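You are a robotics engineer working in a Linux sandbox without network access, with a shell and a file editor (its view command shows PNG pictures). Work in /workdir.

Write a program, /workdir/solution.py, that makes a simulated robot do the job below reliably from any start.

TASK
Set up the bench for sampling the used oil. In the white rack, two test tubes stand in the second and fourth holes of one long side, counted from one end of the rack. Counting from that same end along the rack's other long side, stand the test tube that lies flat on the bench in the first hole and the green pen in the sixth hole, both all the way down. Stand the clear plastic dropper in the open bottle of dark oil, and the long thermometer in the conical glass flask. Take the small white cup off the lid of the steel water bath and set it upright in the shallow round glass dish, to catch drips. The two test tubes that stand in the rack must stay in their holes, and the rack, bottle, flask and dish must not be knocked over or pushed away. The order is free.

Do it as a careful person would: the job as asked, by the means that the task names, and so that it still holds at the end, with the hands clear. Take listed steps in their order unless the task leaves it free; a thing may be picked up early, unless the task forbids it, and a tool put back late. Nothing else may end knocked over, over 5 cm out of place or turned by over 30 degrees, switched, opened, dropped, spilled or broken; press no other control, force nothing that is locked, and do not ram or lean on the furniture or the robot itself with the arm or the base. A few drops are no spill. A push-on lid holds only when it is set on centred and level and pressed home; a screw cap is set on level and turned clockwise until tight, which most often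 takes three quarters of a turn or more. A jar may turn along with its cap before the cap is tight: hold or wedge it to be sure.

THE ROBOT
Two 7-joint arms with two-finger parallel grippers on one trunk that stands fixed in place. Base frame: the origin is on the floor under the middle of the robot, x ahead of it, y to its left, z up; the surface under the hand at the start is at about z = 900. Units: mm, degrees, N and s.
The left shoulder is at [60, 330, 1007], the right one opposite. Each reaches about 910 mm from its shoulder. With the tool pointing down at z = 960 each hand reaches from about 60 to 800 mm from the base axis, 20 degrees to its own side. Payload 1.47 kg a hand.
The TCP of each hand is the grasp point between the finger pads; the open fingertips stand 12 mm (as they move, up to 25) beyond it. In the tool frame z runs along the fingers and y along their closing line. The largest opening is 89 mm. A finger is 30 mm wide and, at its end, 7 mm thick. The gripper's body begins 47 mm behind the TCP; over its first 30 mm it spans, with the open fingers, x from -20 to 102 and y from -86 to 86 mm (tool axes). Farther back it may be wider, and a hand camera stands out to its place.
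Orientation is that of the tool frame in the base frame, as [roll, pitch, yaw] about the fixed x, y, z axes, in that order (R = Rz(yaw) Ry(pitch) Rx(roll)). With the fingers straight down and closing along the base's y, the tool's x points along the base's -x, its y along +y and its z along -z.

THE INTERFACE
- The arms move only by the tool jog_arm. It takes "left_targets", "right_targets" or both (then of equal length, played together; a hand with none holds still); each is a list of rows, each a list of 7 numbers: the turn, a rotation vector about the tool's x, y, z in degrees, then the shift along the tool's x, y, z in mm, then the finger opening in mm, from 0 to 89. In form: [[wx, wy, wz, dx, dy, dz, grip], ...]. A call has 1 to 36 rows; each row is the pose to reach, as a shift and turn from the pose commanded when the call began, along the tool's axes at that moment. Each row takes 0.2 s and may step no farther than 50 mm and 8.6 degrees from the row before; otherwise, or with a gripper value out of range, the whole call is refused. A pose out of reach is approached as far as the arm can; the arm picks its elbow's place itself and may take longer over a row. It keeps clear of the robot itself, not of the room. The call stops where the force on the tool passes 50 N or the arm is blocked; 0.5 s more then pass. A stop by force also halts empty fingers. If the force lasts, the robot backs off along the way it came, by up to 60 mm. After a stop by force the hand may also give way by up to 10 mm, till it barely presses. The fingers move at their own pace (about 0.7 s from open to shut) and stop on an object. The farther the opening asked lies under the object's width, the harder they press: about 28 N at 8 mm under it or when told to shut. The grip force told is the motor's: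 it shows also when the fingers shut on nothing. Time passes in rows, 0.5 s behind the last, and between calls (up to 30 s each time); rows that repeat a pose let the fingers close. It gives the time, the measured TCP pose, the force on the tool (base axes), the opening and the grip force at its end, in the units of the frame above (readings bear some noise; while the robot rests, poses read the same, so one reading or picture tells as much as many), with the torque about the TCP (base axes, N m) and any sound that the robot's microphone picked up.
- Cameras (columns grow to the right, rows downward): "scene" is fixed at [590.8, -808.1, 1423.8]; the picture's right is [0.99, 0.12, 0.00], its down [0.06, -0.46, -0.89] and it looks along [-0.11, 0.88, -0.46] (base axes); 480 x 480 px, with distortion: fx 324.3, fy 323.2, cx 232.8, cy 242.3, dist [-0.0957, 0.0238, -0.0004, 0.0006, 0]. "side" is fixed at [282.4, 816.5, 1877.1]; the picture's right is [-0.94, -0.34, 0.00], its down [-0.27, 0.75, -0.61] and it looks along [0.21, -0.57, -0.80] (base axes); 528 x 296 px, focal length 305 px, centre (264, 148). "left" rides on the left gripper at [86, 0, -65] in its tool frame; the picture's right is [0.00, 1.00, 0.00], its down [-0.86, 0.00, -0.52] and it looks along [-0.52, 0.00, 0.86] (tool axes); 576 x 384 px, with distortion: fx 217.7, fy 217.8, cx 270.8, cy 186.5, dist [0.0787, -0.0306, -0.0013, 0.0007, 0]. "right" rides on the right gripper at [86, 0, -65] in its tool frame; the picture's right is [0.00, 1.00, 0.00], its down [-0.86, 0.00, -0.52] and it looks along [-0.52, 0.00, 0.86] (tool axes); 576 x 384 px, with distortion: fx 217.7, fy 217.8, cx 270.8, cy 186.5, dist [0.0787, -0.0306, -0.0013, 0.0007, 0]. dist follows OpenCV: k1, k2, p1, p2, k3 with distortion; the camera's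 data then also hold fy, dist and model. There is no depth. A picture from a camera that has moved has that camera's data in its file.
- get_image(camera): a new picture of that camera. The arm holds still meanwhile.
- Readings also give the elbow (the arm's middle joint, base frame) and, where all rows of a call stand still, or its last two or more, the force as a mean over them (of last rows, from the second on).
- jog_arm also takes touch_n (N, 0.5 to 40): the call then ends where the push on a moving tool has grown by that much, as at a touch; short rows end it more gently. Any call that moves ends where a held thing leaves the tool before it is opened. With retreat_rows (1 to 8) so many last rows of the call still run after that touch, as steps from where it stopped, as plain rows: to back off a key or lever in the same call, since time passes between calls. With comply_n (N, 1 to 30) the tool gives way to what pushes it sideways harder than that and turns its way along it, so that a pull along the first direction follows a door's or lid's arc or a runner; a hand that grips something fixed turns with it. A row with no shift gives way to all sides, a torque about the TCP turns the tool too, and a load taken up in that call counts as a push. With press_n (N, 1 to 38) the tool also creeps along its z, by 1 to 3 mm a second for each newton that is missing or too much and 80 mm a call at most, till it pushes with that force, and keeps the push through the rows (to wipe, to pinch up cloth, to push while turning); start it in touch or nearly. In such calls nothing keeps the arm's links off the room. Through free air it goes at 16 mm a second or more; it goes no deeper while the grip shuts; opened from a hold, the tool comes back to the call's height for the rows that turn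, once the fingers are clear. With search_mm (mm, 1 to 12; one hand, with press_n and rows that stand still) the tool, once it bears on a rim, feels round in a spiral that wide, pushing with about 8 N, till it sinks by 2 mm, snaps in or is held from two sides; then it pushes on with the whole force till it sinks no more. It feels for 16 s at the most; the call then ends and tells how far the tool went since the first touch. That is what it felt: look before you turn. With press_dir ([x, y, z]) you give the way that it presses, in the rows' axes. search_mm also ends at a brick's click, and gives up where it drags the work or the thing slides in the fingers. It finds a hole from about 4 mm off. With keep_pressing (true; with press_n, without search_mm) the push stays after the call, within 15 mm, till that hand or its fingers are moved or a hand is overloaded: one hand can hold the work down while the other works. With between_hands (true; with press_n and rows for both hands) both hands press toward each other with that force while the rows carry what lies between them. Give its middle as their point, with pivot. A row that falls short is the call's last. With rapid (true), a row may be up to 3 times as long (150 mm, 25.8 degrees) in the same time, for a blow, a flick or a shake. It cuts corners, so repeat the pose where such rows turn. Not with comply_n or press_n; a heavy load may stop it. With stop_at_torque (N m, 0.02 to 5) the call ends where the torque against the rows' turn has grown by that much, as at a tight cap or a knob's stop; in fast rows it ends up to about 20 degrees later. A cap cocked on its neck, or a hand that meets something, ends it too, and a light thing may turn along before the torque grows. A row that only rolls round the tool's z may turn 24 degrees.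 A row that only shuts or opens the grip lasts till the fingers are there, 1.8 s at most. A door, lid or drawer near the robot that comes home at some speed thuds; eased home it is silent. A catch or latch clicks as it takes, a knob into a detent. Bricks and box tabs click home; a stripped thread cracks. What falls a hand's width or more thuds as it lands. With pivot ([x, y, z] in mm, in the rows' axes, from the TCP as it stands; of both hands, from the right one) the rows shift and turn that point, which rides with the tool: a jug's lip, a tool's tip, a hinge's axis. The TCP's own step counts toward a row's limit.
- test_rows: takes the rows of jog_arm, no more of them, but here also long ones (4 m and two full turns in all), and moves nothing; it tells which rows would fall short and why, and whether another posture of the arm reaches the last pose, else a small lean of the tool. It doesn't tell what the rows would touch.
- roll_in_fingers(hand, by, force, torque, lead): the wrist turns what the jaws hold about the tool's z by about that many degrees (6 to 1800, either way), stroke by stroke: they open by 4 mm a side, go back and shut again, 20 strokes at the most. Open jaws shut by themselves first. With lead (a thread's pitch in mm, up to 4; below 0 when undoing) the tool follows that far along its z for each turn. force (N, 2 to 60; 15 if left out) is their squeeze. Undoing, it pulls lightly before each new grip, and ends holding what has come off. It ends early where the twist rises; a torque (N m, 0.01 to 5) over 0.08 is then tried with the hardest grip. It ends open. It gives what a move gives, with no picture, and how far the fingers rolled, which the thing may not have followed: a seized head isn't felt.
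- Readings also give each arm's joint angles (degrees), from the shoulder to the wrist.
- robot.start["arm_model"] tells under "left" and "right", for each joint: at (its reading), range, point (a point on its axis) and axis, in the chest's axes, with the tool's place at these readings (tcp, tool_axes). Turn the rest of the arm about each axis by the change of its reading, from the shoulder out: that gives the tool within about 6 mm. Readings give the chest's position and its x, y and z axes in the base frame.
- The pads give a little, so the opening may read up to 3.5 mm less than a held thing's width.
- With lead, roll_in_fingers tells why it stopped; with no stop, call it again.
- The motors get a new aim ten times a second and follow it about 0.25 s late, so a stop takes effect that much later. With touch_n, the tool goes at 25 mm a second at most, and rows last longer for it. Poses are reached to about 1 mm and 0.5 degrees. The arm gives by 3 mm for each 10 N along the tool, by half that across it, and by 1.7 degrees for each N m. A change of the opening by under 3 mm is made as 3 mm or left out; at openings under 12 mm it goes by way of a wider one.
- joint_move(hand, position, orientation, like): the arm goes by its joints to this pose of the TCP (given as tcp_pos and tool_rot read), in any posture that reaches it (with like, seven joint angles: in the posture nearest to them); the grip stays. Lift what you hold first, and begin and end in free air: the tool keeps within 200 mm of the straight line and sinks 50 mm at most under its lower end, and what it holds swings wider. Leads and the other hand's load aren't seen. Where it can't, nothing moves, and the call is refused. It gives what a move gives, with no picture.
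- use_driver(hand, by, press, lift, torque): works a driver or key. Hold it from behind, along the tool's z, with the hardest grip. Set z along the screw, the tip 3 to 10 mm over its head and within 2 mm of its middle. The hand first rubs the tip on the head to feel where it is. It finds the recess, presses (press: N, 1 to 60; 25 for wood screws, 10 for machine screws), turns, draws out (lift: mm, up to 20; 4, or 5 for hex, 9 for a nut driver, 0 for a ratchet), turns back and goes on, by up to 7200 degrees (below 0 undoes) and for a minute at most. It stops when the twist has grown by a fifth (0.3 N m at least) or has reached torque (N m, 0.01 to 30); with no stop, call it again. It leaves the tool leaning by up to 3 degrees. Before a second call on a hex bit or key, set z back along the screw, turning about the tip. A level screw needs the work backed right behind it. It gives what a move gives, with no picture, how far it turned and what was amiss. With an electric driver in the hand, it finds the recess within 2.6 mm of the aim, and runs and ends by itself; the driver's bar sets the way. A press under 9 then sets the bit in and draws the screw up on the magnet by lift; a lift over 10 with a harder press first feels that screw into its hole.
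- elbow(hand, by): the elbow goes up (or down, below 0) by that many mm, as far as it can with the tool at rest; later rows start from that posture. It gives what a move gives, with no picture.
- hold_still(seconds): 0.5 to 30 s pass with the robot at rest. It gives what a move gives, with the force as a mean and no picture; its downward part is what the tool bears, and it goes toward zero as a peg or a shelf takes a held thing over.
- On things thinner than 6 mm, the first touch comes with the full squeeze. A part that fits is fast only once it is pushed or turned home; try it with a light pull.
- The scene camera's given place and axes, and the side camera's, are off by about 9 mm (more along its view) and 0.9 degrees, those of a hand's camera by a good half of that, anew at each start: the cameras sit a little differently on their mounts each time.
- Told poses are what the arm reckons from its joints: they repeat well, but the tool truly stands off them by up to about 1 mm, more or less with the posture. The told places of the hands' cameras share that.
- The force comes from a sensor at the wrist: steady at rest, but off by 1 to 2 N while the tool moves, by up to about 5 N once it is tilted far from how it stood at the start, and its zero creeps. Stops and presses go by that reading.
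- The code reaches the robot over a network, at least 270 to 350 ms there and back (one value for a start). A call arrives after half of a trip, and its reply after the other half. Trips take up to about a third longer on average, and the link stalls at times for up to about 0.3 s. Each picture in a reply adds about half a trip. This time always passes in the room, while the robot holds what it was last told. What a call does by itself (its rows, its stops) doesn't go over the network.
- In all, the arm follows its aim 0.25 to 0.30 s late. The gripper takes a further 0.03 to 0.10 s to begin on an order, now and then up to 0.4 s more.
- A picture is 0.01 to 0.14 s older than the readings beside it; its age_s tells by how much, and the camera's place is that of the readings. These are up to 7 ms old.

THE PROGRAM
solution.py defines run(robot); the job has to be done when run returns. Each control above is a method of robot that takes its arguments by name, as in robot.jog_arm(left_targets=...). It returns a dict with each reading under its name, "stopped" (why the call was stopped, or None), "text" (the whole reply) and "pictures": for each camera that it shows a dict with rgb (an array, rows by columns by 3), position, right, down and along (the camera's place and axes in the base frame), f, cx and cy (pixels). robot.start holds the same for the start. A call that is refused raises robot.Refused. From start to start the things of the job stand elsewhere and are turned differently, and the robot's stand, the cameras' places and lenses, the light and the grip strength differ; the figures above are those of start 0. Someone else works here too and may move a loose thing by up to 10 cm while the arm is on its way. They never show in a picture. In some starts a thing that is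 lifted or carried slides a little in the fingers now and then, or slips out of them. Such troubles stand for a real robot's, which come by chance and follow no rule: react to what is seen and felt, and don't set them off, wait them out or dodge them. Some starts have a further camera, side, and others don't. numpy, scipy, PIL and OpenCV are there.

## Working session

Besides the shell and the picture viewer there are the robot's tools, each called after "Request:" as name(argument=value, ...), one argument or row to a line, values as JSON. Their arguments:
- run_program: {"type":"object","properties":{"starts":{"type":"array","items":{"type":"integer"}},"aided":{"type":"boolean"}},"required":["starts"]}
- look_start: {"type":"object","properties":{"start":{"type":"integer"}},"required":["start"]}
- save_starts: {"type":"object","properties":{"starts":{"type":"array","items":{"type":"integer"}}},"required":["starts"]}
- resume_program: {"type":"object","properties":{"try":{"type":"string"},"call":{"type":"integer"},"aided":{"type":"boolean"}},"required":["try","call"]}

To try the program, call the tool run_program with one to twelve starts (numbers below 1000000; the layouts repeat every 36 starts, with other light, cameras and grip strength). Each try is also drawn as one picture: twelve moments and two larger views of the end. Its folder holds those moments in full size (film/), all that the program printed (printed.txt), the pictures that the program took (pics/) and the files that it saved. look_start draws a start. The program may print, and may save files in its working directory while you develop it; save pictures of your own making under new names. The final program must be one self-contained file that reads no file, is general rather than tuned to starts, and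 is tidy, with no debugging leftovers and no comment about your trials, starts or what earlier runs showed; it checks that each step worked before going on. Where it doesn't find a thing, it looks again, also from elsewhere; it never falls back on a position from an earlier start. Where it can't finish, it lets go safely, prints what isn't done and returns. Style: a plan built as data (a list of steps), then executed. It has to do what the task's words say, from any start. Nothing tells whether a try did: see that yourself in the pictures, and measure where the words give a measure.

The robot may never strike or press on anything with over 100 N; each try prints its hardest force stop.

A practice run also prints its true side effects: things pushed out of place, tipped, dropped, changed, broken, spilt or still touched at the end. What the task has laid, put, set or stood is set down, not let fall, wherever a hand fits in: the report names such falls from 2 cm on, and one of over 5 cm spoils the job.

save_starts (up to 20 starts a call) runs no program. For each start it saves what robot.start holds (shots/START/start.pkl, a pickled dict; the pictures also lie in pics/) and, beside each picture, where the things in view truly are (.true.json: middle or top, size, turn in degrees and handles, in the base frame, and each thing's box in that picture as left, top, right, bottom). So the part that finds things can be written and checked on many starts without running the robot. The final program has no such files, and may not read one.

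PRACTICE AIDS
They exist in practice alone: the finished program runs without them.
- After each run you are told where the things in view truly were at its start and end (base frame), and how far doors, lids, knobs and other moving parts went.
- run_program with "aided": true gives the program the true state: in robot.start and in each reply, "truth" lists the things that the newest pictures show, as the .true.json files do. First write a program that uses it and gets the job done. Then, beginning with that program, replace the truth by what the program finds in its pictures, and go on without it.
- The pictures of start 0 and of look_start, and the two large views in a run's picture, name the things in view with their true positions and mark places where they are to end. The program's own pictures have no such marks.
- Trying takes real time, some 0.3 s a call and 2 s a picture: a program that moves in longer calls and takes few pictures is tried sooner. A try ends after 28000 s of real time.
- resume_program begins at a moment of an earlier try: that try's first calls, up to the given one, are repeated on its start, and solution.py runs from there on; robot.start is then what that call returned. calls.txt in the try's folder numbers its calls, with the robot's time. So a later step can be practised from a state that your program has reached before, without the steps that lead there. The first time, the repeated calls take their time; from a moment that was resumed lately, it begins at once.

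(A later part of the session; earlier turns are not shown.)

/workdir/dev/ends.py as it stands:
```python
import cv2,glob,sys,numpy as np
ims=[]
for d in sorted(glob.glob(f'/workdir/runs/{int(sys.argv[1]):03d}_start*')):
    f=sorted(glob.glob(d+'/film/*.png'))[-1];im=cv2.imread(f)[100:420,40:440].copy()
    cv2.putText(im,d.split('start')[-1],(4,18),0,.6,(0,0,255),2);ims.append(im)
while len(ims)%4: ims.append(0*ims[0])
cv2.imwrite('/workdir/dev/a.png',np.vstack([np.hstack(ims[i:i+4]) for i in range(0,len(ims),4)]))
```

View /workdir/dev/a.png

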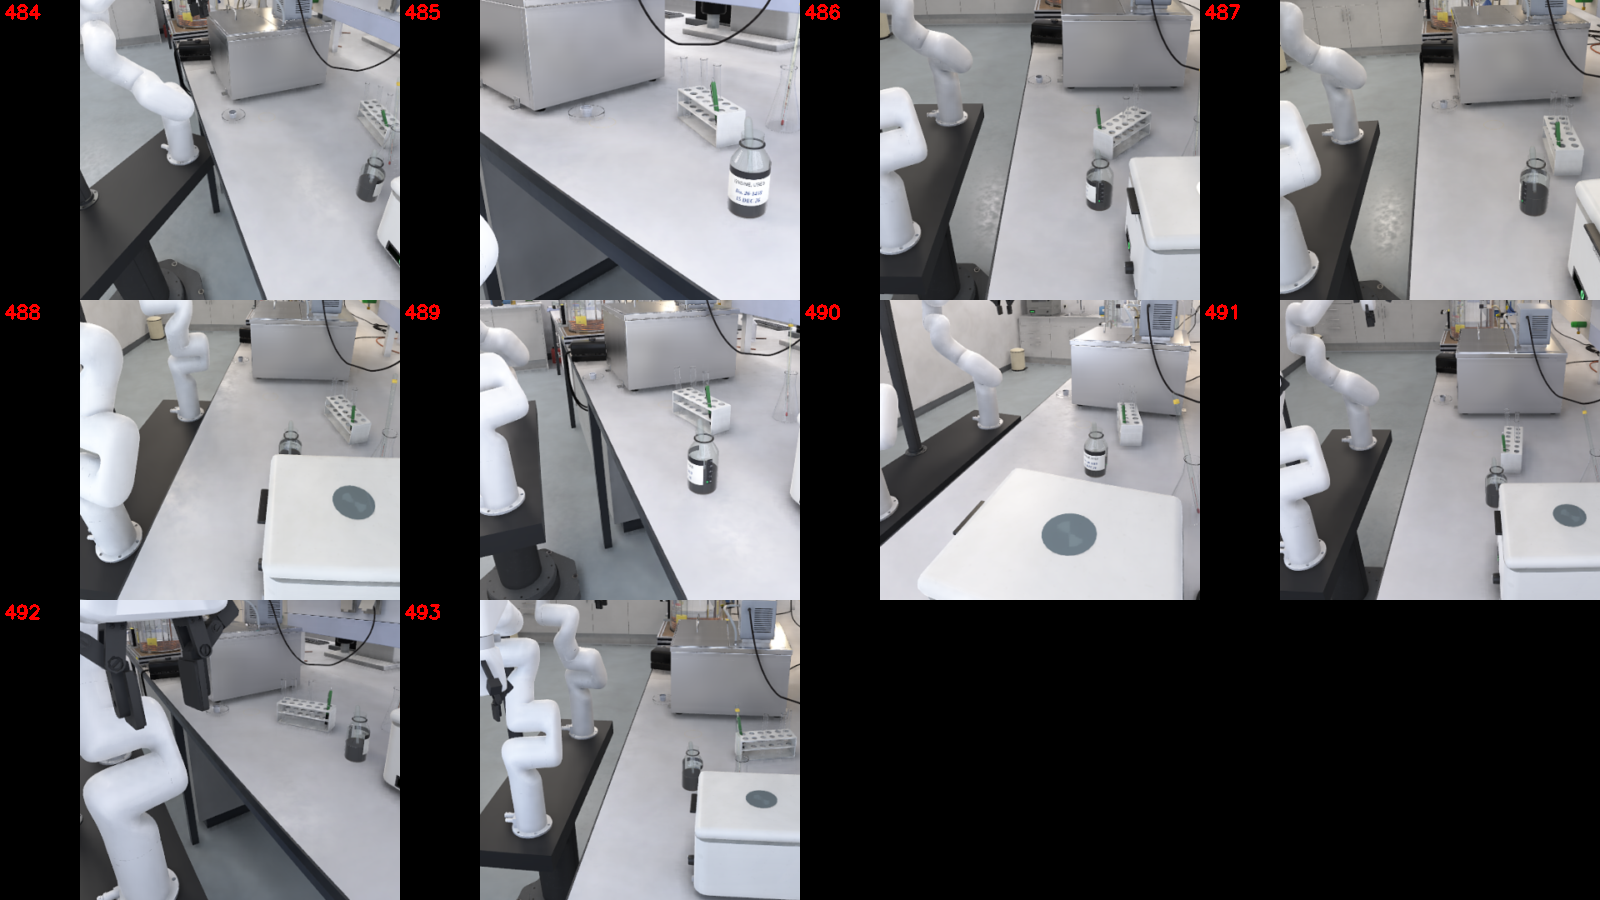

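View /workdir/dev/b.png

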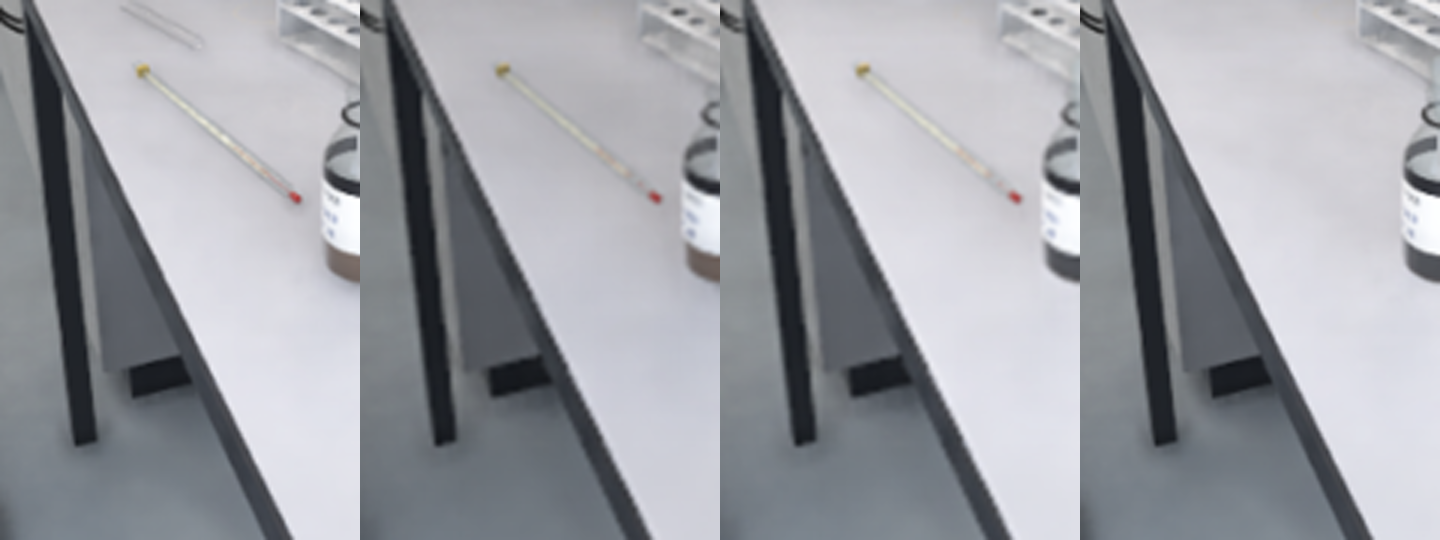

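Request:
run_program(
  starts=[494,495,496,497,498,499,572,501,502,503,504,505],
)

```text
start 494: the program ran to its end; ended at 806 s after 368 calls; force stops 0; side effects: none; picture: runs/023_start494/film.png
truly, at the start (base frame, mm): pen middle [330.0, -422.0, 905.0], turned -177.0 degrees; rk top [325.0, -560.0, 904.0], turned 154.0 degrees; dropper middle [163.0, -525.0, 907.0], turned -110.0 degrees; used engine oil bottle middle [200.0, -646.0, 966.0], turned -62.0 degrees; lab thermometer middle [240.0, -344.0, 905.0], turned -136.0 degrees; conical flask middle [480.0, -748.0, 972.0], turned -132.0 degrees; test tube middle [446.0, -452.0, 908.0], turned -133.0 degrees; rk top [460.0, -626.0, 904.0], turned 154.0 degrees; small white cup middle [852.0, -24.0, 1198.0], turned -135.0 degrees; petri dish middle [542.0, -59.0, 907.0], turned 87.0 degrees; test tube middle [423.0, -640.0, 979.0], turned 28.0 degrees; test tube middle [369.0, -614.0, 979.0], turned 28.0 degrees; test tube rack middle [385.0, -607.0, 937.0], turned 154.0 degrees; steel bath lid middle [724.0, -144.0, 1207.0], turned -135.0 degrees
truly, at the end (base frame, mm): pen middle [333.0, -555.0, 974.0], turned -177.0 degrees; rk top [325.0, -560.0, 904.0], turned 154.0 degrees; dropper middle [199.0, -645.0, 981.0], turned 4.0 degrees; used engine oil bottle middle [200.0, -646.0, 966.0], turned -63.0 degrees; lab thermometer middle [491.0, -751.0, 1053.0], turned -17.0 degrees; conical flask middle [480.0, -748.0, 972.0], turned -132.0 degrees; test tube middle [460.0, -620.0, 979.0], turned 99.0 degrees; rk top [460.0, -626.0, 904.0], turned 154.0 degrees; small white cup middle [539.0, -57.0, 915.0], turned -153.0 degrees; petri dish middle [542.0, -59.0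, 907.0], turned 87.0 degrees; test tube middle [423.0, -640.0, 979.0], turned 28.0 degrees; test tube middle [369.0, -614.0, 979.0], turned 28.0 degrees
truly, parts that move: rotameter valve turns from 0 (shut) to 270 (open) degrees: 0 at the start, 0 to 0 on the way, 0 at the end; air pump knob turns from 0 (shut) to 270 (open) degrees: 0 at the start, 0 to 0 on the way, 0 at the end; warming bath switch turns from -10 (shut) to 10 (open) degrees: 10 at the start, 10 to 10 on the way, 10 at the end; centrifuge lid turns from 0 (shut) to 100 (open) degrees: -0 at the start, -0 to -0 on the way, -0 at the end; centrifuge speed knob turns from 0 (shut) to 270 (open) degrees: 0 at the start, 0 to 0 on the way, 0 at the end; centrifuge power button slides from 0 (shut) to 2 (open) mm: -0 at the start, -0 to -0 on the way, -0 at the end; warming bath socket flap turns from 0 (shut) to 115 (open) degrees: 28.3 at the start, 28.3 to 28.3 on the way, 28.3 at the end; spare socket flap turns from 0 (shut) to 115 (open) degrees: -0 at the start, -0 to -0 on the way, -0 at the end

start 495: the program ran to its end; ended at 690 s after 328 calls; force stops 0; side effects: none; picture: runs/023_start495/film.png
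truly, at the start (base frame, mm): pen middle [378.0, -243.0, 905.0], turned 161.0 degrees; rk top [771.0, -234.0, 904.0], turned -115.0 degrees; dropper middle [481.0, -60.0, 907.0], turned -92.0 degrees; used engine oil bottle middle [472.0, -433.0, 966.0], turned 140.0 degrees; lab thermometer middle [390.0, -35.0, 905.0], turned 96.0 degrees; conical flask middle [717.0, -342.0, 972.0], turned 156.0 degrees; test tube middle [729.0, 89.0, 908.0], turned -17.0 degrees; rk top [835.0, -97.0, 904.0], turned -115.0 degrees; small white cup middle [570.0, 585.0, 1198.0], turned -90.0 degrees; petri dish middle [361.0, 213.0, 907.0], turned 83.0 degrees; test tube middle [850.0, -134.0, 979.0], turned 119.0 degrees; test tube middle [825.0, -188.0, 979.0], turned 119.0 degrees; warming bath return hose middle [673.0, 280.0, 1283.0]; steel bath lid middle [565.0, 410.0, 1207.0], turned -90.0 degrees
truly, at the end (base frame, mm): pen middle [765.0, -231.0, 974.0], turned -19.0 degrees; rk top [771.0, -234.0, 904.0], turned -115.0 degrees; dropper middle [473.0, -430.0, 981.0], turned -80.0 degrees; used engine oil bottle middle [472.0, -433.0, 966.0], turned 140.0 degrees; lab thermometer middle [707.0, -337.0, 1053.0], turned 153.0 degrees; conical flask middle [717.0, -342.0, 972.0], turned 156.0 degrees; test tube middle [831.0, -94.0, 979.0], turned 161.0 degrees; rk top [836.0, -97.0, 904.0], turned -115.0 degrees; small white cup middle [361.0, 213.0, 915.0], turned -90.0 degrees; petri dish middle [361.0, 213.0, 907.0], turned 83.0 degrees; test tube middle [850.0, -134.0, 979.0], turned 119.0 degrees; test tube middle [825.0, -188.0, 979.0], turned 119.0 degrees
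truly, parts that move: rotameter valve turns from 0 (shut) to 270 (open) degrees: 0 at the start, 0 to 0 on the way, 0 at the end; air pump knob turns from 0 (shut) to 270 (open) degrees: 0 at the start, 0 to 0 on the way, 0 at the end; centrifuge lid turns from 0 (shut) to 100 (open) degrees: -0 at the start, -0 to -0 on the way, -0 at the end; centrifuge speed knob turns from 0 (shut) to 270 (open) degrees: 0 at the start, 0 to 0 on the way, 0 at the end; warming bath socket flap turns from 0 (shut) to 115 (open) degrees: 28.3 at the start, 28.3 to 28.3 on the way, 28.3 at the end; spare socket flap turns from 0 (shut) to 115 (open) degrees: -0 at the start, -0 to -0 on the way, -0 at the end; centrifuge power button slides from 0 (shut) to 2 (open) mm: -0 at the start, -0 to -0 on the way, -0 at the end; warming bath switch turns from -10 (shut) to 10 (open) degrees: 10 at the start, 10 to 10 on the way, 10 at the end

start 496: the program ran to its end; ended at 597 s after 303 calls; force stops 0; side effects: none; picture: runs/023_start496/film.png
truly, at the start (base frame, mm): pen middle [460.0, -45.0, 905.0], turned -85.0 degrees; rk top [653.0, -248.0, 904.0], turned -19.0 degrees; dropper middle [418.0, -398.0, 907.0], turned -157.0 degrees; used engine oil bottle middle [569.0, -383.0, 966.0], turned -144.0 degrees; lab thermometer middle [360.0, -111.0, 905.0], turned -98.0 degrees; conical flask middle [915.0, -214.0, 972.0], turned 102.0 degrees; test tube middle [400.0, 125.0, 908.0], turned -112.0 degrees; rk top [510.0, -199.0, 904.0], turned -19.0 degrees; small white cup middle [570.0, 635.0, 1198.0], turned -90.0 degrees; petri dish middle [525.0, 134.0, 907.0], turned 169.0 degrees; test tube middle [545.0, -180.0, 979.0], turned -145.0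 degrees; test tube middle [602.0, -200.0, 979.0], turned -145.0 degrees; warming bath return hose middle [673.0, 330.0, 1283.0]; test tube rack middle [587.0, -208.0, 937.0], turned -19.0 degrees; steel bath lid middle [565.0, 460.0, 1207.0], turned -90.0 degrees; warming bath cord middle [892.0, 117.0, 1148.0]
truly, at the end (base frame, mm): pen middle [654.0, -243.0, 974.0], turned -117.0 degrees; rk top [653.0, -248.0, 904.0], turned -19.0 degrees; dropper middle [565.0, -382.0, 981.0], turned -37.0 degrees; used engine oil bottle middle [569.0, -383.0, 966.0], turned -144.0 degrees; lab thermometer middle [911.0, -204.0, 1054.0], turned 108.0 degrees; conical flask middle [915.0, -214.0, 972.0], turned 102.0 degrees; test tube middle [507.0, -199.0, 979.0], turned 158.0 degrees; rk top [510.0, -199.0, 904.0], turned -19.0 degrees; small white cup middle [524.0, 132.0, 915.0], turned -136.0 degrees; petri dish middle [525.0, 134.0, 907.0], turned 169.0 degrees; test tube middle [545.0, -180.0, 979.0], turned -145.0 degrees; test tube middle [602.0, -200.0, 979.0], turned -145.0 degrees
truly, parts that move: rotameter valve turns from 0 (shut) to 270 (open) degrees: 0 at the start, 0 to 0 on the way, 0 at the end; air pump knob turns from 0 (shut) to 270 (open) degrees: 0 at the start, 0 to 0 on the way, 0 at the end; centrifuge speed knob turns from 0 (shut) to 270 (open) degrees: 0 at the start, 0 to 0 on the way, 0 at the end; centrifuge lid turns from 0 (shut) to 100 (open) degrees: -0 at the start, -0 to -0 on the way, -0 at the end; centrifuge power button slides from 0 (shut) to 2 (open) mm: -0 at the start, -0 to -0 on the way, -0 at the end; warming bath socket flap turns from 0 (shut) to 115 (open) degrees: 28.3 at the start, 28.3 to 28.3 on the way, 28.3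 at the end; warming bath switch turns from -10 (shut) to 10 (open) degrees: 10 at the start, 10 to 10 on the way, 10 at the end; centre boss thumb screw turns from 0 (shut) to 180 (open) degrees: -0 at the start, -0 to -0 on the way, -0 at the end

start 497: the program ran to its end; ended at 577 s after 294 calls; force stops 0; side effects: none; picture: runs/023_start497/film.png
truly, at the start (base frame, mm): pen middle [667.0, -222.0, 905.0], turned 42.0 degrees; rk top [756.0, -102.0, 904.0], turned -84.0 degrees; dropper middle [645.0, 48.0, 907.0], turned 93.0 degrees; used engine oil bottle middle [527.0, -239.0, 966.0], turned 146.0 degrees; lab thermometer middle [403.0, -148.0, 905.0], turned -104.0 degrees; conical flask middle [885.0, -103.0, 972.0], turned -94.0 degrees; test tube middle [501.0, 115.0, 908.0], turned -42.0 degrees; rk top [740.0, 48.0, 904.0], turned -84.0 degrees; small white cup middle [620.0, 685.0, 1198.0], turned -90.0 degrees; petri dish middle [432.0, 433.0, 907.0], turned -115.0 degrees; test tube middle [771.0, 25.0, 979.0], turned 150.0 degrees; test tube middle [778.0, -35.0, 979.0], turned 150.0 degrees; warming bath return hose middle [723.0, 380.0, 1283.0]
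truly, at the end (base frame, mm): pen middle [749.0, -97.0, 975.0], turned -32.0 degrees; rk top [756.0, -102.0, 904.0], turned -84.0 degrees; dropper middle [526.0, -238.0, 981.0], turned -29.0 degrees; used engine oil bottle middle [527.0, -239.0, 966.0], turned 146.0 degrees; lab thermometer middle [891.0, -94.0, 1053.0], turned 59.0 degrees; conical flask middle [885.0, -103.0, 972.0], turned -94.0 degrees; test tube middle [734.0, 49.0, 979.0], turned -169.0 degrees; rk top [740.0, 48.0, 904.0], turned -84.0 degrees; small white cup middle [431.0, 432.0, 915.0], turned 149.0 degrees; petri dish middle [432.0, 433.0, 907.0], turned -115.0 degrees; test tube middle [771.0, 25.0, 979.0], turned 150.0 degrees; test tube middle [778.0, -35.0, 979.0], turned 150.0 degrees
truly, parts that move: warming bath switch turns from -10 (shut) to 10 (open) degrees: 10 at the start, 10 to 10 on the way, 10 at the end; warming bath temperature knob turns from 0 (shut) to 270 (open) degrees: 98 at the start, 98 to 98 on the way, 98 at the end; rotameter valve turns from 0 (shut) to 270 (open) degrees: 0 at the start, 0 to 0 on the way, 0 at the end; air pump knob turns from 0 (shut) to 270 (open) degrees: 0 at the start, 0 to 0 on the way, 0 at the end; centrifuge speed knob turns from 0 (shut) to 270 (open) degrees: 0 at the start, 0 to 0 on the way, 0 at the end; centrifuge lid turns from 0 (shut) to 100 (open) degrees: -0 at the start, -0 to -0 on the way, -0 at the end; warming bath socket flap turns from 0 (shut) to 115 (open) degrees: 28.3 at the start, 28.3 to 28.3 on the way, 28.3 at the end; centrifuge power button slides from 0 (shut) to 2 (open) mm: -0 at the start, -0 to -0 on the way, -0 at the end

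start 498: the program ran to its end; ended at 1020 s after 486 calls; force stops 0; side effects: none; picture: runs/023_start498/film.png
truly, at the start (base frame, mm): pen middle [628.0, -18.0, 905.0], turned 142.0 degrees; rk top [858.0, -158.0, 904.0], turned -53.0 degrees; dropper middle [553.0, -308.0, 907.0], turned 133.0 degrees; used engine oil bottle middle [813.0, -263.0, 966.0], turned -92.0 degrees; lab thermometer middle [508.0, -30.0, 905.0], turned -90.0 degrees; conical flask middle [850.0, -389.0, 972.0], turned 15.0 degrees; test tube middle [702.0, 80.0, 908.0], turned 0.0 degrees; rk top [768.0, -37.0, 904.0], turned -53.0 degrees; small white cup middle [669.0, 635.0, 1198.0], turned -90.0 degrees; petri dish middle [492.0, 354.0, 908.0], turned 87.0 degrees; test tube middle [807.0, -41.0, 979.0], turned -179.0 degrees; test tube middle [843.0, -90.0, 979.0], turned -179.0 degrees
truly, at the end (base frame, mm): pen middle [849.0, -157.0, 975.0], turned 2.0 degrees; rk top [858.0, -158.0, 904.0], turned -53.0 degrees; dropper middle [810.0, -262.0, 981.0], turned -11.0 degrees; used engine oil bottle middle [813.0, -263.0, 966.0], turned -92.0 degrees; lab thermometer middle [839.0, -386.0, 1054.0], turned 169.0 degrees; conical flask middle [850.0, -389.0, 972.0], turned 15.0 degrees; test tube middle [762.0, -38.0, 978.0], turned 179.0 degrees; rk top [768.0, -37.0, 904.0], turned -53.0 degrees; small white cup middle [491.0, 354.0, 916.0], turned -106.0 degrees; petri dish middle [492.0, 354.0, 908.0], turned 87.0 degrees; test tube middle [807.0, -41.0, 979.0], turned -179.0 degrees; test tube middle [843.0, -90.0, 979.0], turned -179.0 degrees
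truly, parts that move: centrifuge speed knob turns from 0 (shut) to 270 (open) degrees: 0 at the start, 0 to 0 on the way, 0 at the end; rotameter valve turns from 0 (shut) to 270 (open) degrees: 0 at the start, 0 to 0 on the way, 0 at the end; air pump knob turns from 0 (shut) to 270 (open) degrees: 0 at the start, 0 to 0 on the way, 0 at the end; centrifuge lid turns from 0 (shut) to 100 (open) degrees: -0 at the start, -0 to -0 on the way, -0 at the end; centrifuge power button slides from 0 (shut) to 2 (open) mm: -0 at the start, -0 to -0 on the way, -0 at the end; warming bath socket flap turns from 0 (shut) to 115 (open) degrees: 28.3 at the start, 28.3 to 28.3 on the way, 28.3 at the end; upper boss thumb screw turns from 0 (shut) to 180 (open) degrees: -0 at the start, -0 to -0 on the way, -0 at the end; warming bath switch turns from -10 (shut) to 10 (open) degrees: 10 at the start, 10 to 10 on the way, 10 at the end

start 499: the program ran to its end; ended at 576 s after 302 calls; force stops 0; side effects: none; picture: runs/023_start499/film.png
truly, at the start (base frame, mm): pen middle [545.0, -190.0, 905.0], turned 85.0 degrees; rk top [706.0, -183.0, 904.0], turned -74.0 degrees; dropper middle [495.0, -301.0, 907.0], turned -78.0 degrees; used engine oil bottle middle [641.0, -279.0, 966.0], turned 129.0 degrees; lab thermometer middle [420.0, -133.0, 905.0], turned -90.0 degrees; conical flask middle [833.0, -146.0, 972.0], turned 125.0 degrees; test tube middle [505.0, -43.0, 908.0], turned 143.0 degrees; rk top [664.0, -38.0, 904.0], turned -74.0 degrees; small white cup middle [619.0, 635.0, 1198.0], turned -90.0 degrees; petri dish middle [485.0, 165.0, 907.0], turned 77.0 degrees; test tube middle [699.0, -56.0, 979.0], turned 160.0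 degrees; test tube middle [716.0, -114.0, 979.0], turned 160.0 degrees
truly, at the end (base frame, mm): pen middle [698.0, -179.0, 974.0], turned -23.0 degrees; rk top [706.0, -183.0, 904.0], turned -74.0 degrees; dropper middle [641.0, -280.0, 981.0], turned 43.0 degrees; used engine oil bottle middle [641.0, -279.0, 966.0], turned 129.0 degrees; lab thermometer middle [842.0, -140.0, 1054.0], turned 38.0 degrees; conical flask middle [833.0, -146.0, 972.0], turned 125.0 degrees; test tube middle [659.0, -37.0, 978.0], turned 165.0 degrees; rk top [665.0, -38.0, 904.0], turned -74.0 degrees; small white cup middle [482.0, 162.0, 915.0], turned -120.0 degrees; petri dish middle [485.0, 165.0, 907.0], turned 77.0 degrees; test tube middle [700.0, -56.0, 979.0], turned 160.0 degrees; test tube middle [716.0, -114.0, 979.0], turned 160.0 degrees
truly, parts that move: air pump knob turns from 0 (shut) to 270 (open) degrees: 0 at the start, 0 to 0 on the way, 0 at the end; warming bath socket flap turns from 0 (shut) to 115 (open) degrees: 28.3 at the start, 28.3 to 28.3 on the way, 28.3 at the end; centrifuge lid turns from 0 (shut) to 100 (open) degrees: -0 at the start, -0 to -0 on the way, -0 at the end; centrifuge speed knob turns from 0 (shut) to 270 (open) degrees: 0 at the start, 0 to 0 on the way, 0 at the end; centrifuge power button slides from 0 (shut) to 2 (open) mm: -0 at the start, -0 to -0 on the way, -0 at the end; rotameter valve turns from 0 (shut) to 270 (open) degrees: 0 at the start, 0 to 0 on the way, 0 at the end; warming bath switch turns from -10 (shut) to 10 (open) degrees: 10 at the start, 10 to 10 on the way, 10 at the end; centre boss wing screw turns from 0 (shut) to 180 (open) degrees: 0 at the start, 0 to 0 on the way, 0 at the end

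start 572: the program ran to its end; ended at 617 s after 314 calls; force stops 0; side effects: none; picture: runs/023_start572/film.png
truly, at the start (base frame, mm): pen middle [371.0, -470.0, 905.0], turned 42.0 degrees; rk top [413.0, -655.0, 904.0], turned -130.0 degrees; dropper middle [190.0, -747.0, 907.0], turned 136.0 degrees; used engine oil bottle middle [243.0, -617.0, 966.0], turned 90.0 degrees; lab thermometer middle [155.0, -511.0, 905.0], turned 53.0 degrees; conical flask middle [279.0, -881.0, 972.0], turned -43.0 degrees; test tube middle [588.0, -411.0, 908.0], turned -44.0 degrees; rk top [509.0, -539.0, 904.0], turned -130.0 degrees; small white cup middle [887.0, -60.0, 1198.0], turned -135.0 degrees; petri dish middle [630.0, -67.0, 907.0], turned 170.0 degrees; test tube middle [514.0, -578.0, 979.0], turned 104.0 degrees; test tube middle [476.0, -625.0, 979.0], turned 104.0 degrees
truly, at the end (base frame, mm): pen middle [411.0, -647.0, 975.0], turned -89.0 degrees; rk top [413.0, -655.0, 904.0], turned -130.0 degrees; dropper middle [240.0, -617.0, 981.0], turned 27.0 degrees; used engine oil bottle middle [243.0, -617.0, 966.0], turned 90.0 degrees; lab thermometer middle [271.0, -873.0, 1053.0], turned 129.0 degrees; conical flask middle [279.0, -881.0, 972.0], turned -43.0 degrees; test tube middle [510.0, -540.0, 979.0], turned -34.0 degrees; rk top [509.0, -539.0, 904.0], turned -130.0 degrees; small white cup middle [628.0, -69.0, 915.0], turned -151.0 degrees; petri dish middle [630.0, -67.0, 907.0], turned 170.0 degrees; test tube middle [514.0, -578.0, 979.0], turned 104.0 degrees; test tube middle [476.0, -625.0, 979.0], turned 104.0 degrees
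truly, parts that move: rotameter valve turns from 0 (shut) to 270 (open) degrees: 0 at the start, 0 to 0 on the way, 0 at the end; air pump knob turns from 0 (shut) to 270 (open) degrees: 0 at the start, 0 to 0 on the way, 0 at the end; centrifuge speed knob turns from 0 (shut) to 270 (open) degrees: 0 at the start, 0 to 0 on the way, 0 at the end; centrifuge lid turns from 0 (shut) to 100 (open) degrees: -0 at the start, -0 to -0 on the way, -0 at the end; centrifuge power button slides from 0 (shut) to 2 (open) mm: -0 at the start, -0 to -0 on the way, -0 at the end; warming bath socket flap turns from 0 (shut) to 115 (open) degrees: 28.3 at the start, 28.3 to 28.3 on the way, 28.3 at the end; spare socket flap turns from 0 (shut) to 115 (open) degrees: -0 at the start, -0 to -0 on the way, -0 at the end; warming bath switch turns from -10 (shut) to 10 (open) degrees: 10 at the start, 10 to 10 on the way, 10 at the end

start 501: the program ran to its end; ended at 701 s after 372 calls; force stops 0; side effects: none; picture: runs/023_start501/film.png
truly, at the start (base frame, mm): pen middle [604.0, -282.0, 905.0], turned 48.0 degrees; rk top [664.0, -131.0, 904.0], turned -145.0 degrees; dropper middle [469.0, -388.0, 907.0], turned -131.0 degrees; used engine oil bottle middle [709.0, -278.0, 966.0], turned 176.0 degrees; lab thermometer middle [470.0, -77.0, 905.0], turned -90.0 degrees; conical flask middle [909.0, -233.0, 972.0], turned 123.0 degrees; test tube middle [542.0, -5.0, 908.0], turned -61.0 degrees; rk top [788.0, -45.0, 904.0], turned -145.0 degrees; small white cup middle [670.0, 635.0, 1198.0], turned -90.0 degrees; petri dish middle [564.0, 185.0, 907.0], turned 144.0 degrees; test tube middle [782.0, -84.0, 979.0], turned 89.0 degrees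; test tube middle [733.0, -118.0, 979.0], turned 89.0 degrees
truly, at the end (base frame, mm): pen middle [664.0, -135.0, 975.0], turned 122.0 degrees; rk top [664.0, -131.0, 904.0], turned -145.0 degrees; dropper middle [706.0, -277.0, 981.0], turned -26.0 degrees; used engine oil bottle middle [709.0, -278.0, 966.0], turned 176.0 degrees; lab thermometer middle [920.0, -232.0, 1053.0], turned 18.0 degrees; conical flask middle [909.0, -233.0, 972.0], turned 123.0 degrees; test tube middle [788.0, -43.0, 979.0], turned 26.0 degrees; rk top [788.0, -45.0, 904.0], turned -145.0 degrees; small white cup middle [563.0, 183.0, 915.0], turned -139.0 degrees; petri dish middle [563.0, 185.0, 907.0], turned 144.0 degrees; test tube middle [782.0, -84.0, 979.0], turned 89.0 degrees; test tube middle [733.0, -118.0, 979.0], turned 89.0 degrees
truly, parts that move: warming bath socket flap turns from 0 (shut) to 115 (open) degrees: 28.3 at the start, 28.3 to 28.3 on the way, 28.3 at the end; rotameter valve turns from 0 (shut) to 270 (open) degrees: 0 at the start, 0 to 0 on the way, 0 at the end; warming bath switch turns from -10 (shut) to 10 (open) degrees: 10 at the start, 10 to 10 on the way, 10 at the end; air pump knob turns from 0 (shut) to 270 (open) degrees: 0 at the start, 0 to 0 on the way, 0 at the end; centrifuge speed knob turns from 0 (shut) to 270 (open) degrees: 0 at the start, 0 to 0 on the way, 0 at the end; centrifuge lid turns from 0 (shut) to 100 (open) degrees: -0 at the start, -0 to -0 on the way, -0 at the end; centrifuge power button slides from 0 (shut) to 2 (open) mm: -0 at the start, -0 to -0 on the way, -0 at the end; warming bath temperature knob turns from 0 (shut) to 270 (open) degrees: 98 at the start, 98 to 98 on the way, 98 at the end

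start 502: the program ran to its end; ended at 577 s after 299 calls; force stops 0; side effects: none; picture: runs/023_start502/film.png
truly, at the start (base frame, mm): pen middle [519.0, -49.0, 905.0], turned -164.0 degrees; rk top [647.0, 48.0, 904.0], turned -97.0 degrees; dropper middle [371.0, -101.0, 907.0], turned 5.0 degrees; used engine oil bottle middle [353.0, -174.0, 966.0], turned -35.0 degrees; lab thermometer middle [293.0, 141.0, 905.0], turned 81.0 degrees; conical flask middle [856.0, -57.0, 972.0], turned 175.0 degrees; test tube middle [535.0, 226.0, 908.0], turned -107.0 degrees; rk top [666.0, 198.0, 904.0], turned -97.0 degrees; small white cup middle [520.0, 835.0, 1198.0], turned -90.0 degrees; petri dish middle [388.0, 305.0, 907.0], turned -96.0 degrees; test tube middle [691.0, 168.0, 979.0], turned 137.0 degrees; test tube middle [683.0, 108.0, 979.0], turned 137.0 degrees
truly, at the end (base frame, mm): pen middle [639.0, 45.0, 974.0], turned 32.0 degrees; rk top [647.0, 48.0, 904.0], turned -97.0 degrees; dropper middle [351.0, -169.0, 981.0], turned -71.0 degrees; used engine oil bottle middle [353.0, -174.0, 966.0], turned -35.0 degrees; lab thermometer middle [862.0, -48.0, 1054.0], turned 46.0 degrees; conical flask middle [856.0, -57.0, 972.0], turned 175.0 degrees; test tube middle [661.0, 200.0, 979.0], turned 110.0 degrees; rk top [666.0, 197.0, 904.0], turned -97.0 degrees; small white cup middle [385.0, 304.0, 915.0], turned -75.0 degrees; petri dish middle [388.0, 305.0, 907.0], turned -96.0 degrees; test tube middle [691.0, 167.0, 979.0], turned 137.0 degrees; test tube middle [684.0, 107.0, 979.0], turned 137.0 degrees
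truly, parts that move: centrifuge lid turns from 0 (shut) to 100 (open) degrees: -0 at the start, -0 to -0 on the way, -0 at the end; centrifuge speed knob turns from 0 (shut) to 270 (open) degrees: 0 at the start, 0 to 0 on the way, 0 at the end; centrifuge power button slides from 0 (shut) to 2 (open) mm: -0 at the start, -0 to -0 on the way, -0 at the end; warming bath socket flap turns from 0 (shut) to 115 (open) degrees: 28.3 at the start, 28.3 to 28.3 on the way, 28.3 at the end; spare socket flap turns from 0 (shut) to 115 (open) degrees: -0 at the start, -0 to -0 on the way, -0 at the end; warming bath switch turns from -10 (shut) to 10 (open) degrees: 10 at the start, 10 to 10 on the way, 10 at the end; warming bath temperature knob turns from 0 (shut) to 270 (open) degrees: 98 at the start, 98 to 98 on the way, 98 at the end; rotameter valve turns from 0 (shut) to 270 (open) degrees: 0 at the start, 0 to 0 on the way, 0 at the end

start 503: the program ran to its end; ended at 583 s after 310 calls; force stops 0; side effects: none; picture: runs/023_start503/film.png
truly, at the start (base frame, mm): pen middle [487.0, -332.0, 905.0], turned -39.0 degrees; rk top [581.0, -188.0, 904.0], turned -119.0 degrees; dropper middle [424.0, -60.0, 907.0], turned -106.0 degrees; used engine oil bottle middle [698.0, -313.0, 966.0], turned 159.0 degrees; lab thermometer middle [350.0, -340.0, 905.0], turned -109.0 degrees; conical flask middle [877.0, -139.0, 972.0], turned 65.0 degrees; test tube middle [456.0, 64.0, 908.0], turned 171.0 degrees; rk top [655.0, -57.0, 904.0], turned -119.0 degrees; small white cup middle [570.0, 635.0, 1198.0], turned -90.0 degrees; petri dish middle [352.0, 202.0, 907.0], turned -96.0 degrees; test tube middle [667.0, -94.0, 979.0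], turned 115.0 degrees; test tube middle [638.0, -147.0, 979.0], turned 115.0 degrees; warming bath return hose middle [673.0, 330.0, 1283.0]; test tube rack middle [632.0, -130.0, 937.0], turned -119.0 degrees
truly, at the end (base frame, mm): pen middle [571.0, -189.0, 974.0], turned -2.0 degrees; rk top [581.0, -188.0, 904.0], turned -119.0 degrees; dropper middle [695.0, -313.0, 981.0], turned 6.0 degrees; used engine oil bottle middle [698.0, -313.0, 966.0], turned 159.0 degrees; lab thermometer middle [866.0, -140.0, 1052.0], turned -169.0 degrees; conical flask middle [877.0, -139.0, 972.0], turned 65.0 degrees; test tube middle [651.0, -51.0, 978.0], turned 118.0 degrees; rk top [655.0, -57.0, 904.0], turned -119.0 degrees; small white cup middle [347.0, 201.0, 915.0], turned -92.0 degrees; petri dish middle [352.0, 202.0, 907.0], turned -96.0 degrees; test tube middle [667.0, -94.0, 979.0], turned 115.0 degrees; test tube middle [638.0, -147.0, 979.0], turned 115.0 degrees
truly, parts that move: warming bath switch turns from -10 (shut) to 10 (open) degrees: 10 at the start, 10 to 10 on the way, 10 at the end; warming bath socket flap turns from 0 (shut) to 115 (open) degrees: 28.3 at the start, 28.3 to 28.3 on the way, 28.3 at the end; warming bath temperature knob turns from 0 (shut) to 270 (open) degrees: 98 at the start, 98 to 98 on the way, 98 at the end; rotameter valve turns from 0 (shut) to 270 (open) degrees: 0 at the start, 0 to 0 on the way, 0 at the end; centrifuge speed knob turns from 0 (shut) to 270 (open) degrees: 0 at the start, 0 to 0 on the way, 0 at the end; centrifuge lid turns from 0 (shut) to 100 (open) degrees: -0 at the start, -0 to -0 on the way, -0 at the end; centrifuge power button slides from 0 (shut) to 2 (open) mm: -0 at the start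, -0 to -0 on the way, -0 at the end; warming bath set key slides from 0 (shut) to 2 (open) mm: -0 at the start, -0 to -0 on the way, -0 at the end

start 504: the program ran to its end; ended at 731 s after 343 calls; force stops 0; side effects: none; picture: runs/023_start504/film.png
truly, at the start (base frame, mm): pen middle [522.0, -181.0, 905.0], turned -77.0 degrees; rk top [641.0, -69.0, 904.0], turned -87.0 degrees; dropper middle [408.0, -309.0, 907.0], turned -153.0 degrees; used engine oil bottle middle [613.0, -226.0, 966.0], turned -131.0 degrees; lab thermometer middle [463.0, -59.0, 905.0], turned -84.0 degrees; conical flask middle [877.0, -109.0, 972.0], turned 174.0 degrees; test tube middle [529.0, 165.0, 908.0], turned 103.0 degrees; rk top [633.0, 81.0, 904.0], turned -87.0 degrees; small white cup middle [570.0, 685.0, 1198.0], turned -90.0 degrees; petri dish middle [392.0, 487.0, 907.0], turned -115.0 degrees; test tube middle [664.0, 56.0, 979.0], turned 147.0 degrees; test tube middle [667.0, -4.0, 979.0], turned 147.0 degrees; warming bath return hose middle [673.0, 380.0, 1283.0]; test tube rack middle [653.0, 7.0, 937.0], turned -87.0 degrees; steel bath lid middle [565.0, 510.0, 1207.0], turned -90.0 degrees
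truly, at the end (base frame, mm): pen middle [645.0, -63.0, 974.0], turned -142.0 degrees; rk top [641.0, -69.0, 904.0], turned -87.0 degrees; dropper middle [611.0, -223.0, 981.0], turned -23.0 degrees; used engine oil bottle middle [613.0, -226.0, 966.0], turned -131.0 degrees; lab thermometer middle [873.0, -119.0, 1054.0], turned -107.0 degrees; conical flask middle [877.0, -109.0, 972.0], turned 174.0 degrees; test tube middle [628.0, 81.0, 979.0], turned -173.0 degrees; rk top [633.0, 81.0, 904.0], turned -87.0 degrees; small white cup middle [389.0, 485.0, 915.0], turned 143.0 degrees; petri dish middle [392.0, 487.0, 907.0], turned -115.0 degrees; test tube middle [664.0, 56.0, 979.0], turned 147.0 degrees; test tube middle [667.0, -4.0, 979.0], turned 147.0 degrees
truly, parts that move: warming bath switch turns from -10 (shut) to 10 (open) degrees: 10 at the start, 10 to 10 on the way, 10 at the end; warming bath temperature knob turns from 0 (shut) to 270 (open) degrees: 98 at the start, 98 to 98 on the way, 98 at the end; rotameter valve turns from 0 (shut) to 270 (open) degrees: 0 at the start, 0 to 0 on the way, 0 at the end; air pump knob turns from 0 (shut) to 270 (open) degrees: 0 at the start, 0 to 0 on the way, 0 at the end; warming bath socket flap turns from 0 (shut) to 115 (open) degrees: 28.3 at the start, 28.3 to 28.3 on the way, 28.3 at the end; centrifuge speed knob turns from 0 (shut) to 270 (open) degrees: 0 at the start, 0 to 0 on the way, 0 at the end; centrifuge power button slides from 0 (shut) to 2 (open) mm: -0 at the start, -0 to -0 on the way, -0 at the end; centrifuge lid turns from 0 (shut) to 100 (open) degrees: -0 at the start, -0 to -0 on the way, -0 at the end

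start 505: the program ran to its end; ended at 658 s after 325 calls; force stops 0; side effects: none; picture: runs/023_start505/film.png
truly, at the start (base frame, mm): pen middle [467.0, -12.0, 905.0], turned 102.0 degrees; rk top [809.0, -188.0, 904.0], turned -55.0 degrees; dropper middle [340.0, -327.0, 907.0], turned 107.0 degrees; used engine oil bottle middle [526.0, -333.0, 966.0], turned -122.0 degrees; lab thermometer middle [376.0, -9.0, 905.0], turned 75.0 degrees; conical flask middle [599.0, -161.0, 972.0], turned 141.0 degrees; test tube middle [634.0, 72.0, 908.0], turned 157.0 degrees; rk top [722.0, -65.0, 904.0], turned -55.0 degrees; small white cup middle [570.0, 635.0, 1198.0], turned -90.0 degrees; petri dish middle [406.0, 265.0, 907.0], turned -104.0 degrees; test tube middle [761.0, -70.0, 979.0], turned 179.0 degrees; test tube middle [796.0, -119.0, 979.0], turned 179.0 degrees; warming bath return hose middle [673.0, 330.0, 1283.0]; steel bath lid middle [565.0, 460.0, 1207.0], turned -90.0 degrees
truly, at the end (base frame, mm): pen middle [805.0, -195.0, 974.0], turned 53.0 degrees; rk top [809.0, -188.0, 904.0], turned -55.0 degrees; dropper middle [523.0, -332.0, 981.0], turned -22.0 degrees; used engine oil bottle middle [526.0, -333.0, 966.0], turned -122.0 degrees; lab thermometer middle [589.0, -159.0, 1054.0], turned 155.0 degrees; conical flask middle [599.0, -161.0, 972.0], turned 141.0 degrees; test tube middle [716.0, -66.0, 979.0], turned -168.0 degrees; rk top [722.0, -65.0, 904.0], turned -55.0 degrees; small white cup middle [406.0, 261.0, 915.0], turned -94.0 degrees; petri dish middle [406.0, 265.0, 907.0], turned -104.0 degrees; test tube middle [761.0, -70.0, 979.0], turned 179.0 degrees; test tube middle [796.0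, -119.0, 979.0], turned 179.0 degrees
truly, parts that move: rotameter valve turns from 0 (shut) to 270 (open) degrees: 0 at the start, 0 to 0 on the way, 0 at the end; upper boss wing screw turns from 0 (shut) to 180 (open) degrees: 0 at the start, 0 to 0 on the way, 0 at the end; air pump knob turns from 0 (shut) to 270 (open) degrees: 0 at the start, 0 to 0 on the way, 0 at the end; centrifuge speed knob turns from 0 (shut) to 270 (open) degrees: 0 at the start, 0 to 0 on the way, 0 at the end; centrifuge lid turns from 0 (shut) to 100 (open) degrees: -0 at the start, -0 to -0 on the way, -0 at the end; centrifuge power button slides from 0 (shut) to 2 (open) mm: -0 at the start, -0 to -0 on the way, -0 at the end; warming bath socket flap turns from 0 (shut) to 115 (open) degrees: 28.3 at the start, 28.3 to 28.3 on the way, 28.3 at the end; warming bath switch turns from -10 (shut) to 10 (open) degrees: 10 at the start, 10 to 10 on the way, 10 at the end
```

```bash
cd /workdir; head -5 runs/023_start498/calls.txt | cut -c1-300; for d in runs/022_* runs/023_*; do echo "$d $(wc -c < $d/printed.txt) slips:$(grep -c -i 'left the tool' $d/calls.txt) thud:$(grep -c -i thud $d/calls.txt) refused:$(grep -c -i refus $d/calls.txt)"; done; python dev/ends.py 23
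```

```text
1 4.2 s joint_move
2 5.8 s joint_move
3 7.3 s joint_move
4 8.9 s joint_move
5 10.4 s joint_move
runs/022_start484 0 slips:0 thud:0 refused:0
runs/022_start485 0 slips:0 thud:0 refused:0
runs/022_start486 0 slips:0 thud:0 refused:0
runs/022_start487 0 slips:0 thud:0 refused:0
runs/022_start488 0 slips:0 thud:0 refused:0
runs/022_start489 0 slips:0 thud:0 refused:0
runs/022_start490 0 slips:0 thud:0 refused:0
runs/022_start491 0 slips:0 thud:0 refused:0
runs/022_start492 0 slips:0 thud:0 refused:0
runs/022_start493 0 slips:0 thud:0 refused:0
runs/023_start494 0 slips:0 thud:0 refused:0
runs/023_start495 0 slips:0 thud:0 refused:0
runs/023_start496 0 slips:0 thud:0 refused:0
runs/023_start497 0 slips:0 thud:0 refused:0
runs/023_start498 0 slips:0 thud:0 refused:0
runs/023_start499 0 slips:0 thud:0 refused:0
runs/023_start501 0 slips:0 thud:0 refused:0
runs/023_start502 0 slips:0 thud:0 refused:0
runs/023_start503 0 slips:0 thud:0 refused:0
runs/023_start504 0 slips:0 thud:0 refused:0
runs/023_start505 0 slips:0 thud:0 refused:0
runs/023_start572 0 slips:0 thud:0 refused:0
```

View /workdir/dev/a.png

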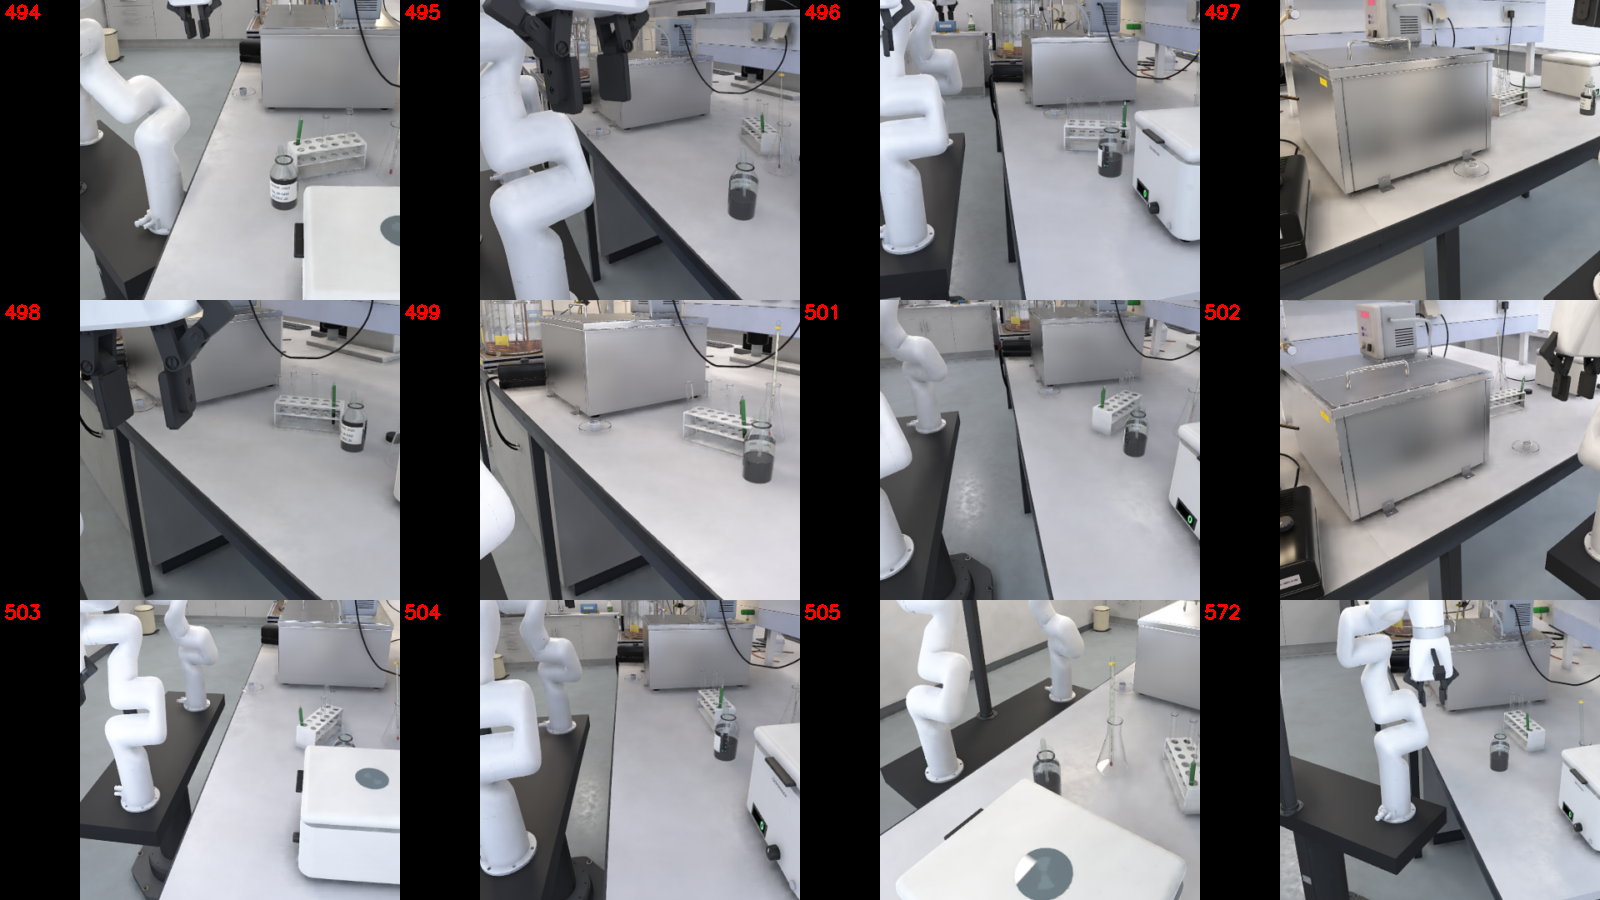

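```bash
cd /workdir; for d in runs/022_* runs/023_*; do echo "$d holds: $(grep hold_still $d/calls.txt | tr '\n' ';') jogs $(grep -c jog_arm $d/calls.txt) pics $(ls $d/pics/*.png | wc -l)"; done; sed -n 1,400p runs/023_start498/calls.txt | awk '{print $4}' | sort | uniq -c; ls runs/023_start498/pics/*.png | xargs -n1 basename | tr '\n' ' '; cat runs/023_start498/pics/$(ls runs/023_start498/pics | grep json | tail -1)
```

```text
runs/022_start484 holds: 148 293.3 s hold_still; jogs 59 pics 55
runs/022_start485 holds:  jogs 62 pics 50
runs/022_start486 holds: 292 565.6 s hold_still; jogs 75 pics 60
runs/022_start487 holds:  jogs 69 pics 56
runs/022_start488 holds:  jogs 52 pics 50
runs/022_start489 holds:  jogs 63 pics 50
runs/022_start490 holds:  jogs 72 pics 52
runs/022_start491 holds:  jogs 62 pics 48
runs/022_start492 holds:  jogs 55 pics 54
runs/022_start493 holds:  jogs 63 pics 51
runs/023_start494 holds:  jogs 78 pics 59
runs/023_start495 holds:  jogs 63 pics 56
runs/023_start496 holds:  jogs 62 pics 50
runs/023_start497 holds:  jogs 52 pics 49
runs/023_start498 holds:  jogs 62 pics 90
runs/023_start499 holds:  jogs 55 pics 52
runs/023_start501 holds: 194 366.4 s hold_still;320 595.5 s hold_still; jogs 73 pics 65
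runs/023_start502 holds:  jogs 58 pics 51
runs/023_start503 holds:  jogs 55 pics 55
runs/023_start504 holds:  jogs 67 pics 57
runs/023_start505 holds: 166 347.8 s hold_still; jogs 59 pics 55
runs/023_start572 holds:  jogs 83 pics 56
     74 get_image
     42 jog_arm
    284 joint_move
000_left.png 000_right.png 000_scene.png 000_side.png 013_left.png 016_left.png 019_left.png 025_left.png 036_right.png 040_right.png 044_right.png 049_right.png 054_right.png 057_right.png 064_right.png 074_right.png 089_left.png 094_left.png 107_right.png 112_right.png 116_right.png 121_right.png 125_right.png 130_right.png 136_right.png 145_right.png 156_left.png 159_left.png 163_left.png 169_left.png 171_left.png 178_right.png 182_right.png 186_right.png 189_right.png 195_right.png 198_right.png 201_right.png 205_right.png 210_right.png 216_right.png 219_right.png 225_right.png 227_right.png 237_right.png 245_right.png 258_right.png 261_right.png 268_right.png 270_right.png 280_right.png 286_right.png 295_right.png 303_left.png 307_left.png 311_left.png 313_left.png 324_left.png 326_left.png 336_left.png 345_right.png 352_right.png 354_right.png 365_right.png 374_right.png 387_right.png 395_left.png 400_left.png 403_left.png 409_left.png 413_left.png 421_right.png 427_right.png 430_right.png 435_right.png 438_right.png 441_right.png 445_right.png 450_right.png 455_right.png 459_right.png 464_right.png 477_left.png 480_left.png 494_left.png 496_left.png 505_left.png 512_left.png 524_left.png 529_left.png {"position": [632.3, -127.0, 1162.4], "right": [0.5384, -0.8427, 0.0064], "down": [-0.6527, -0.4218, -0.6294], "along": [0.533, 0.3346, -0.7771], "f": 217.7, "cx": 270.8, "cy": 186.5, "fy": 217.8, "dist": [0.0787, -0.0306, -0.0013, 0.0007, 0], "model": "radial", "age_s": 0.025}
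```

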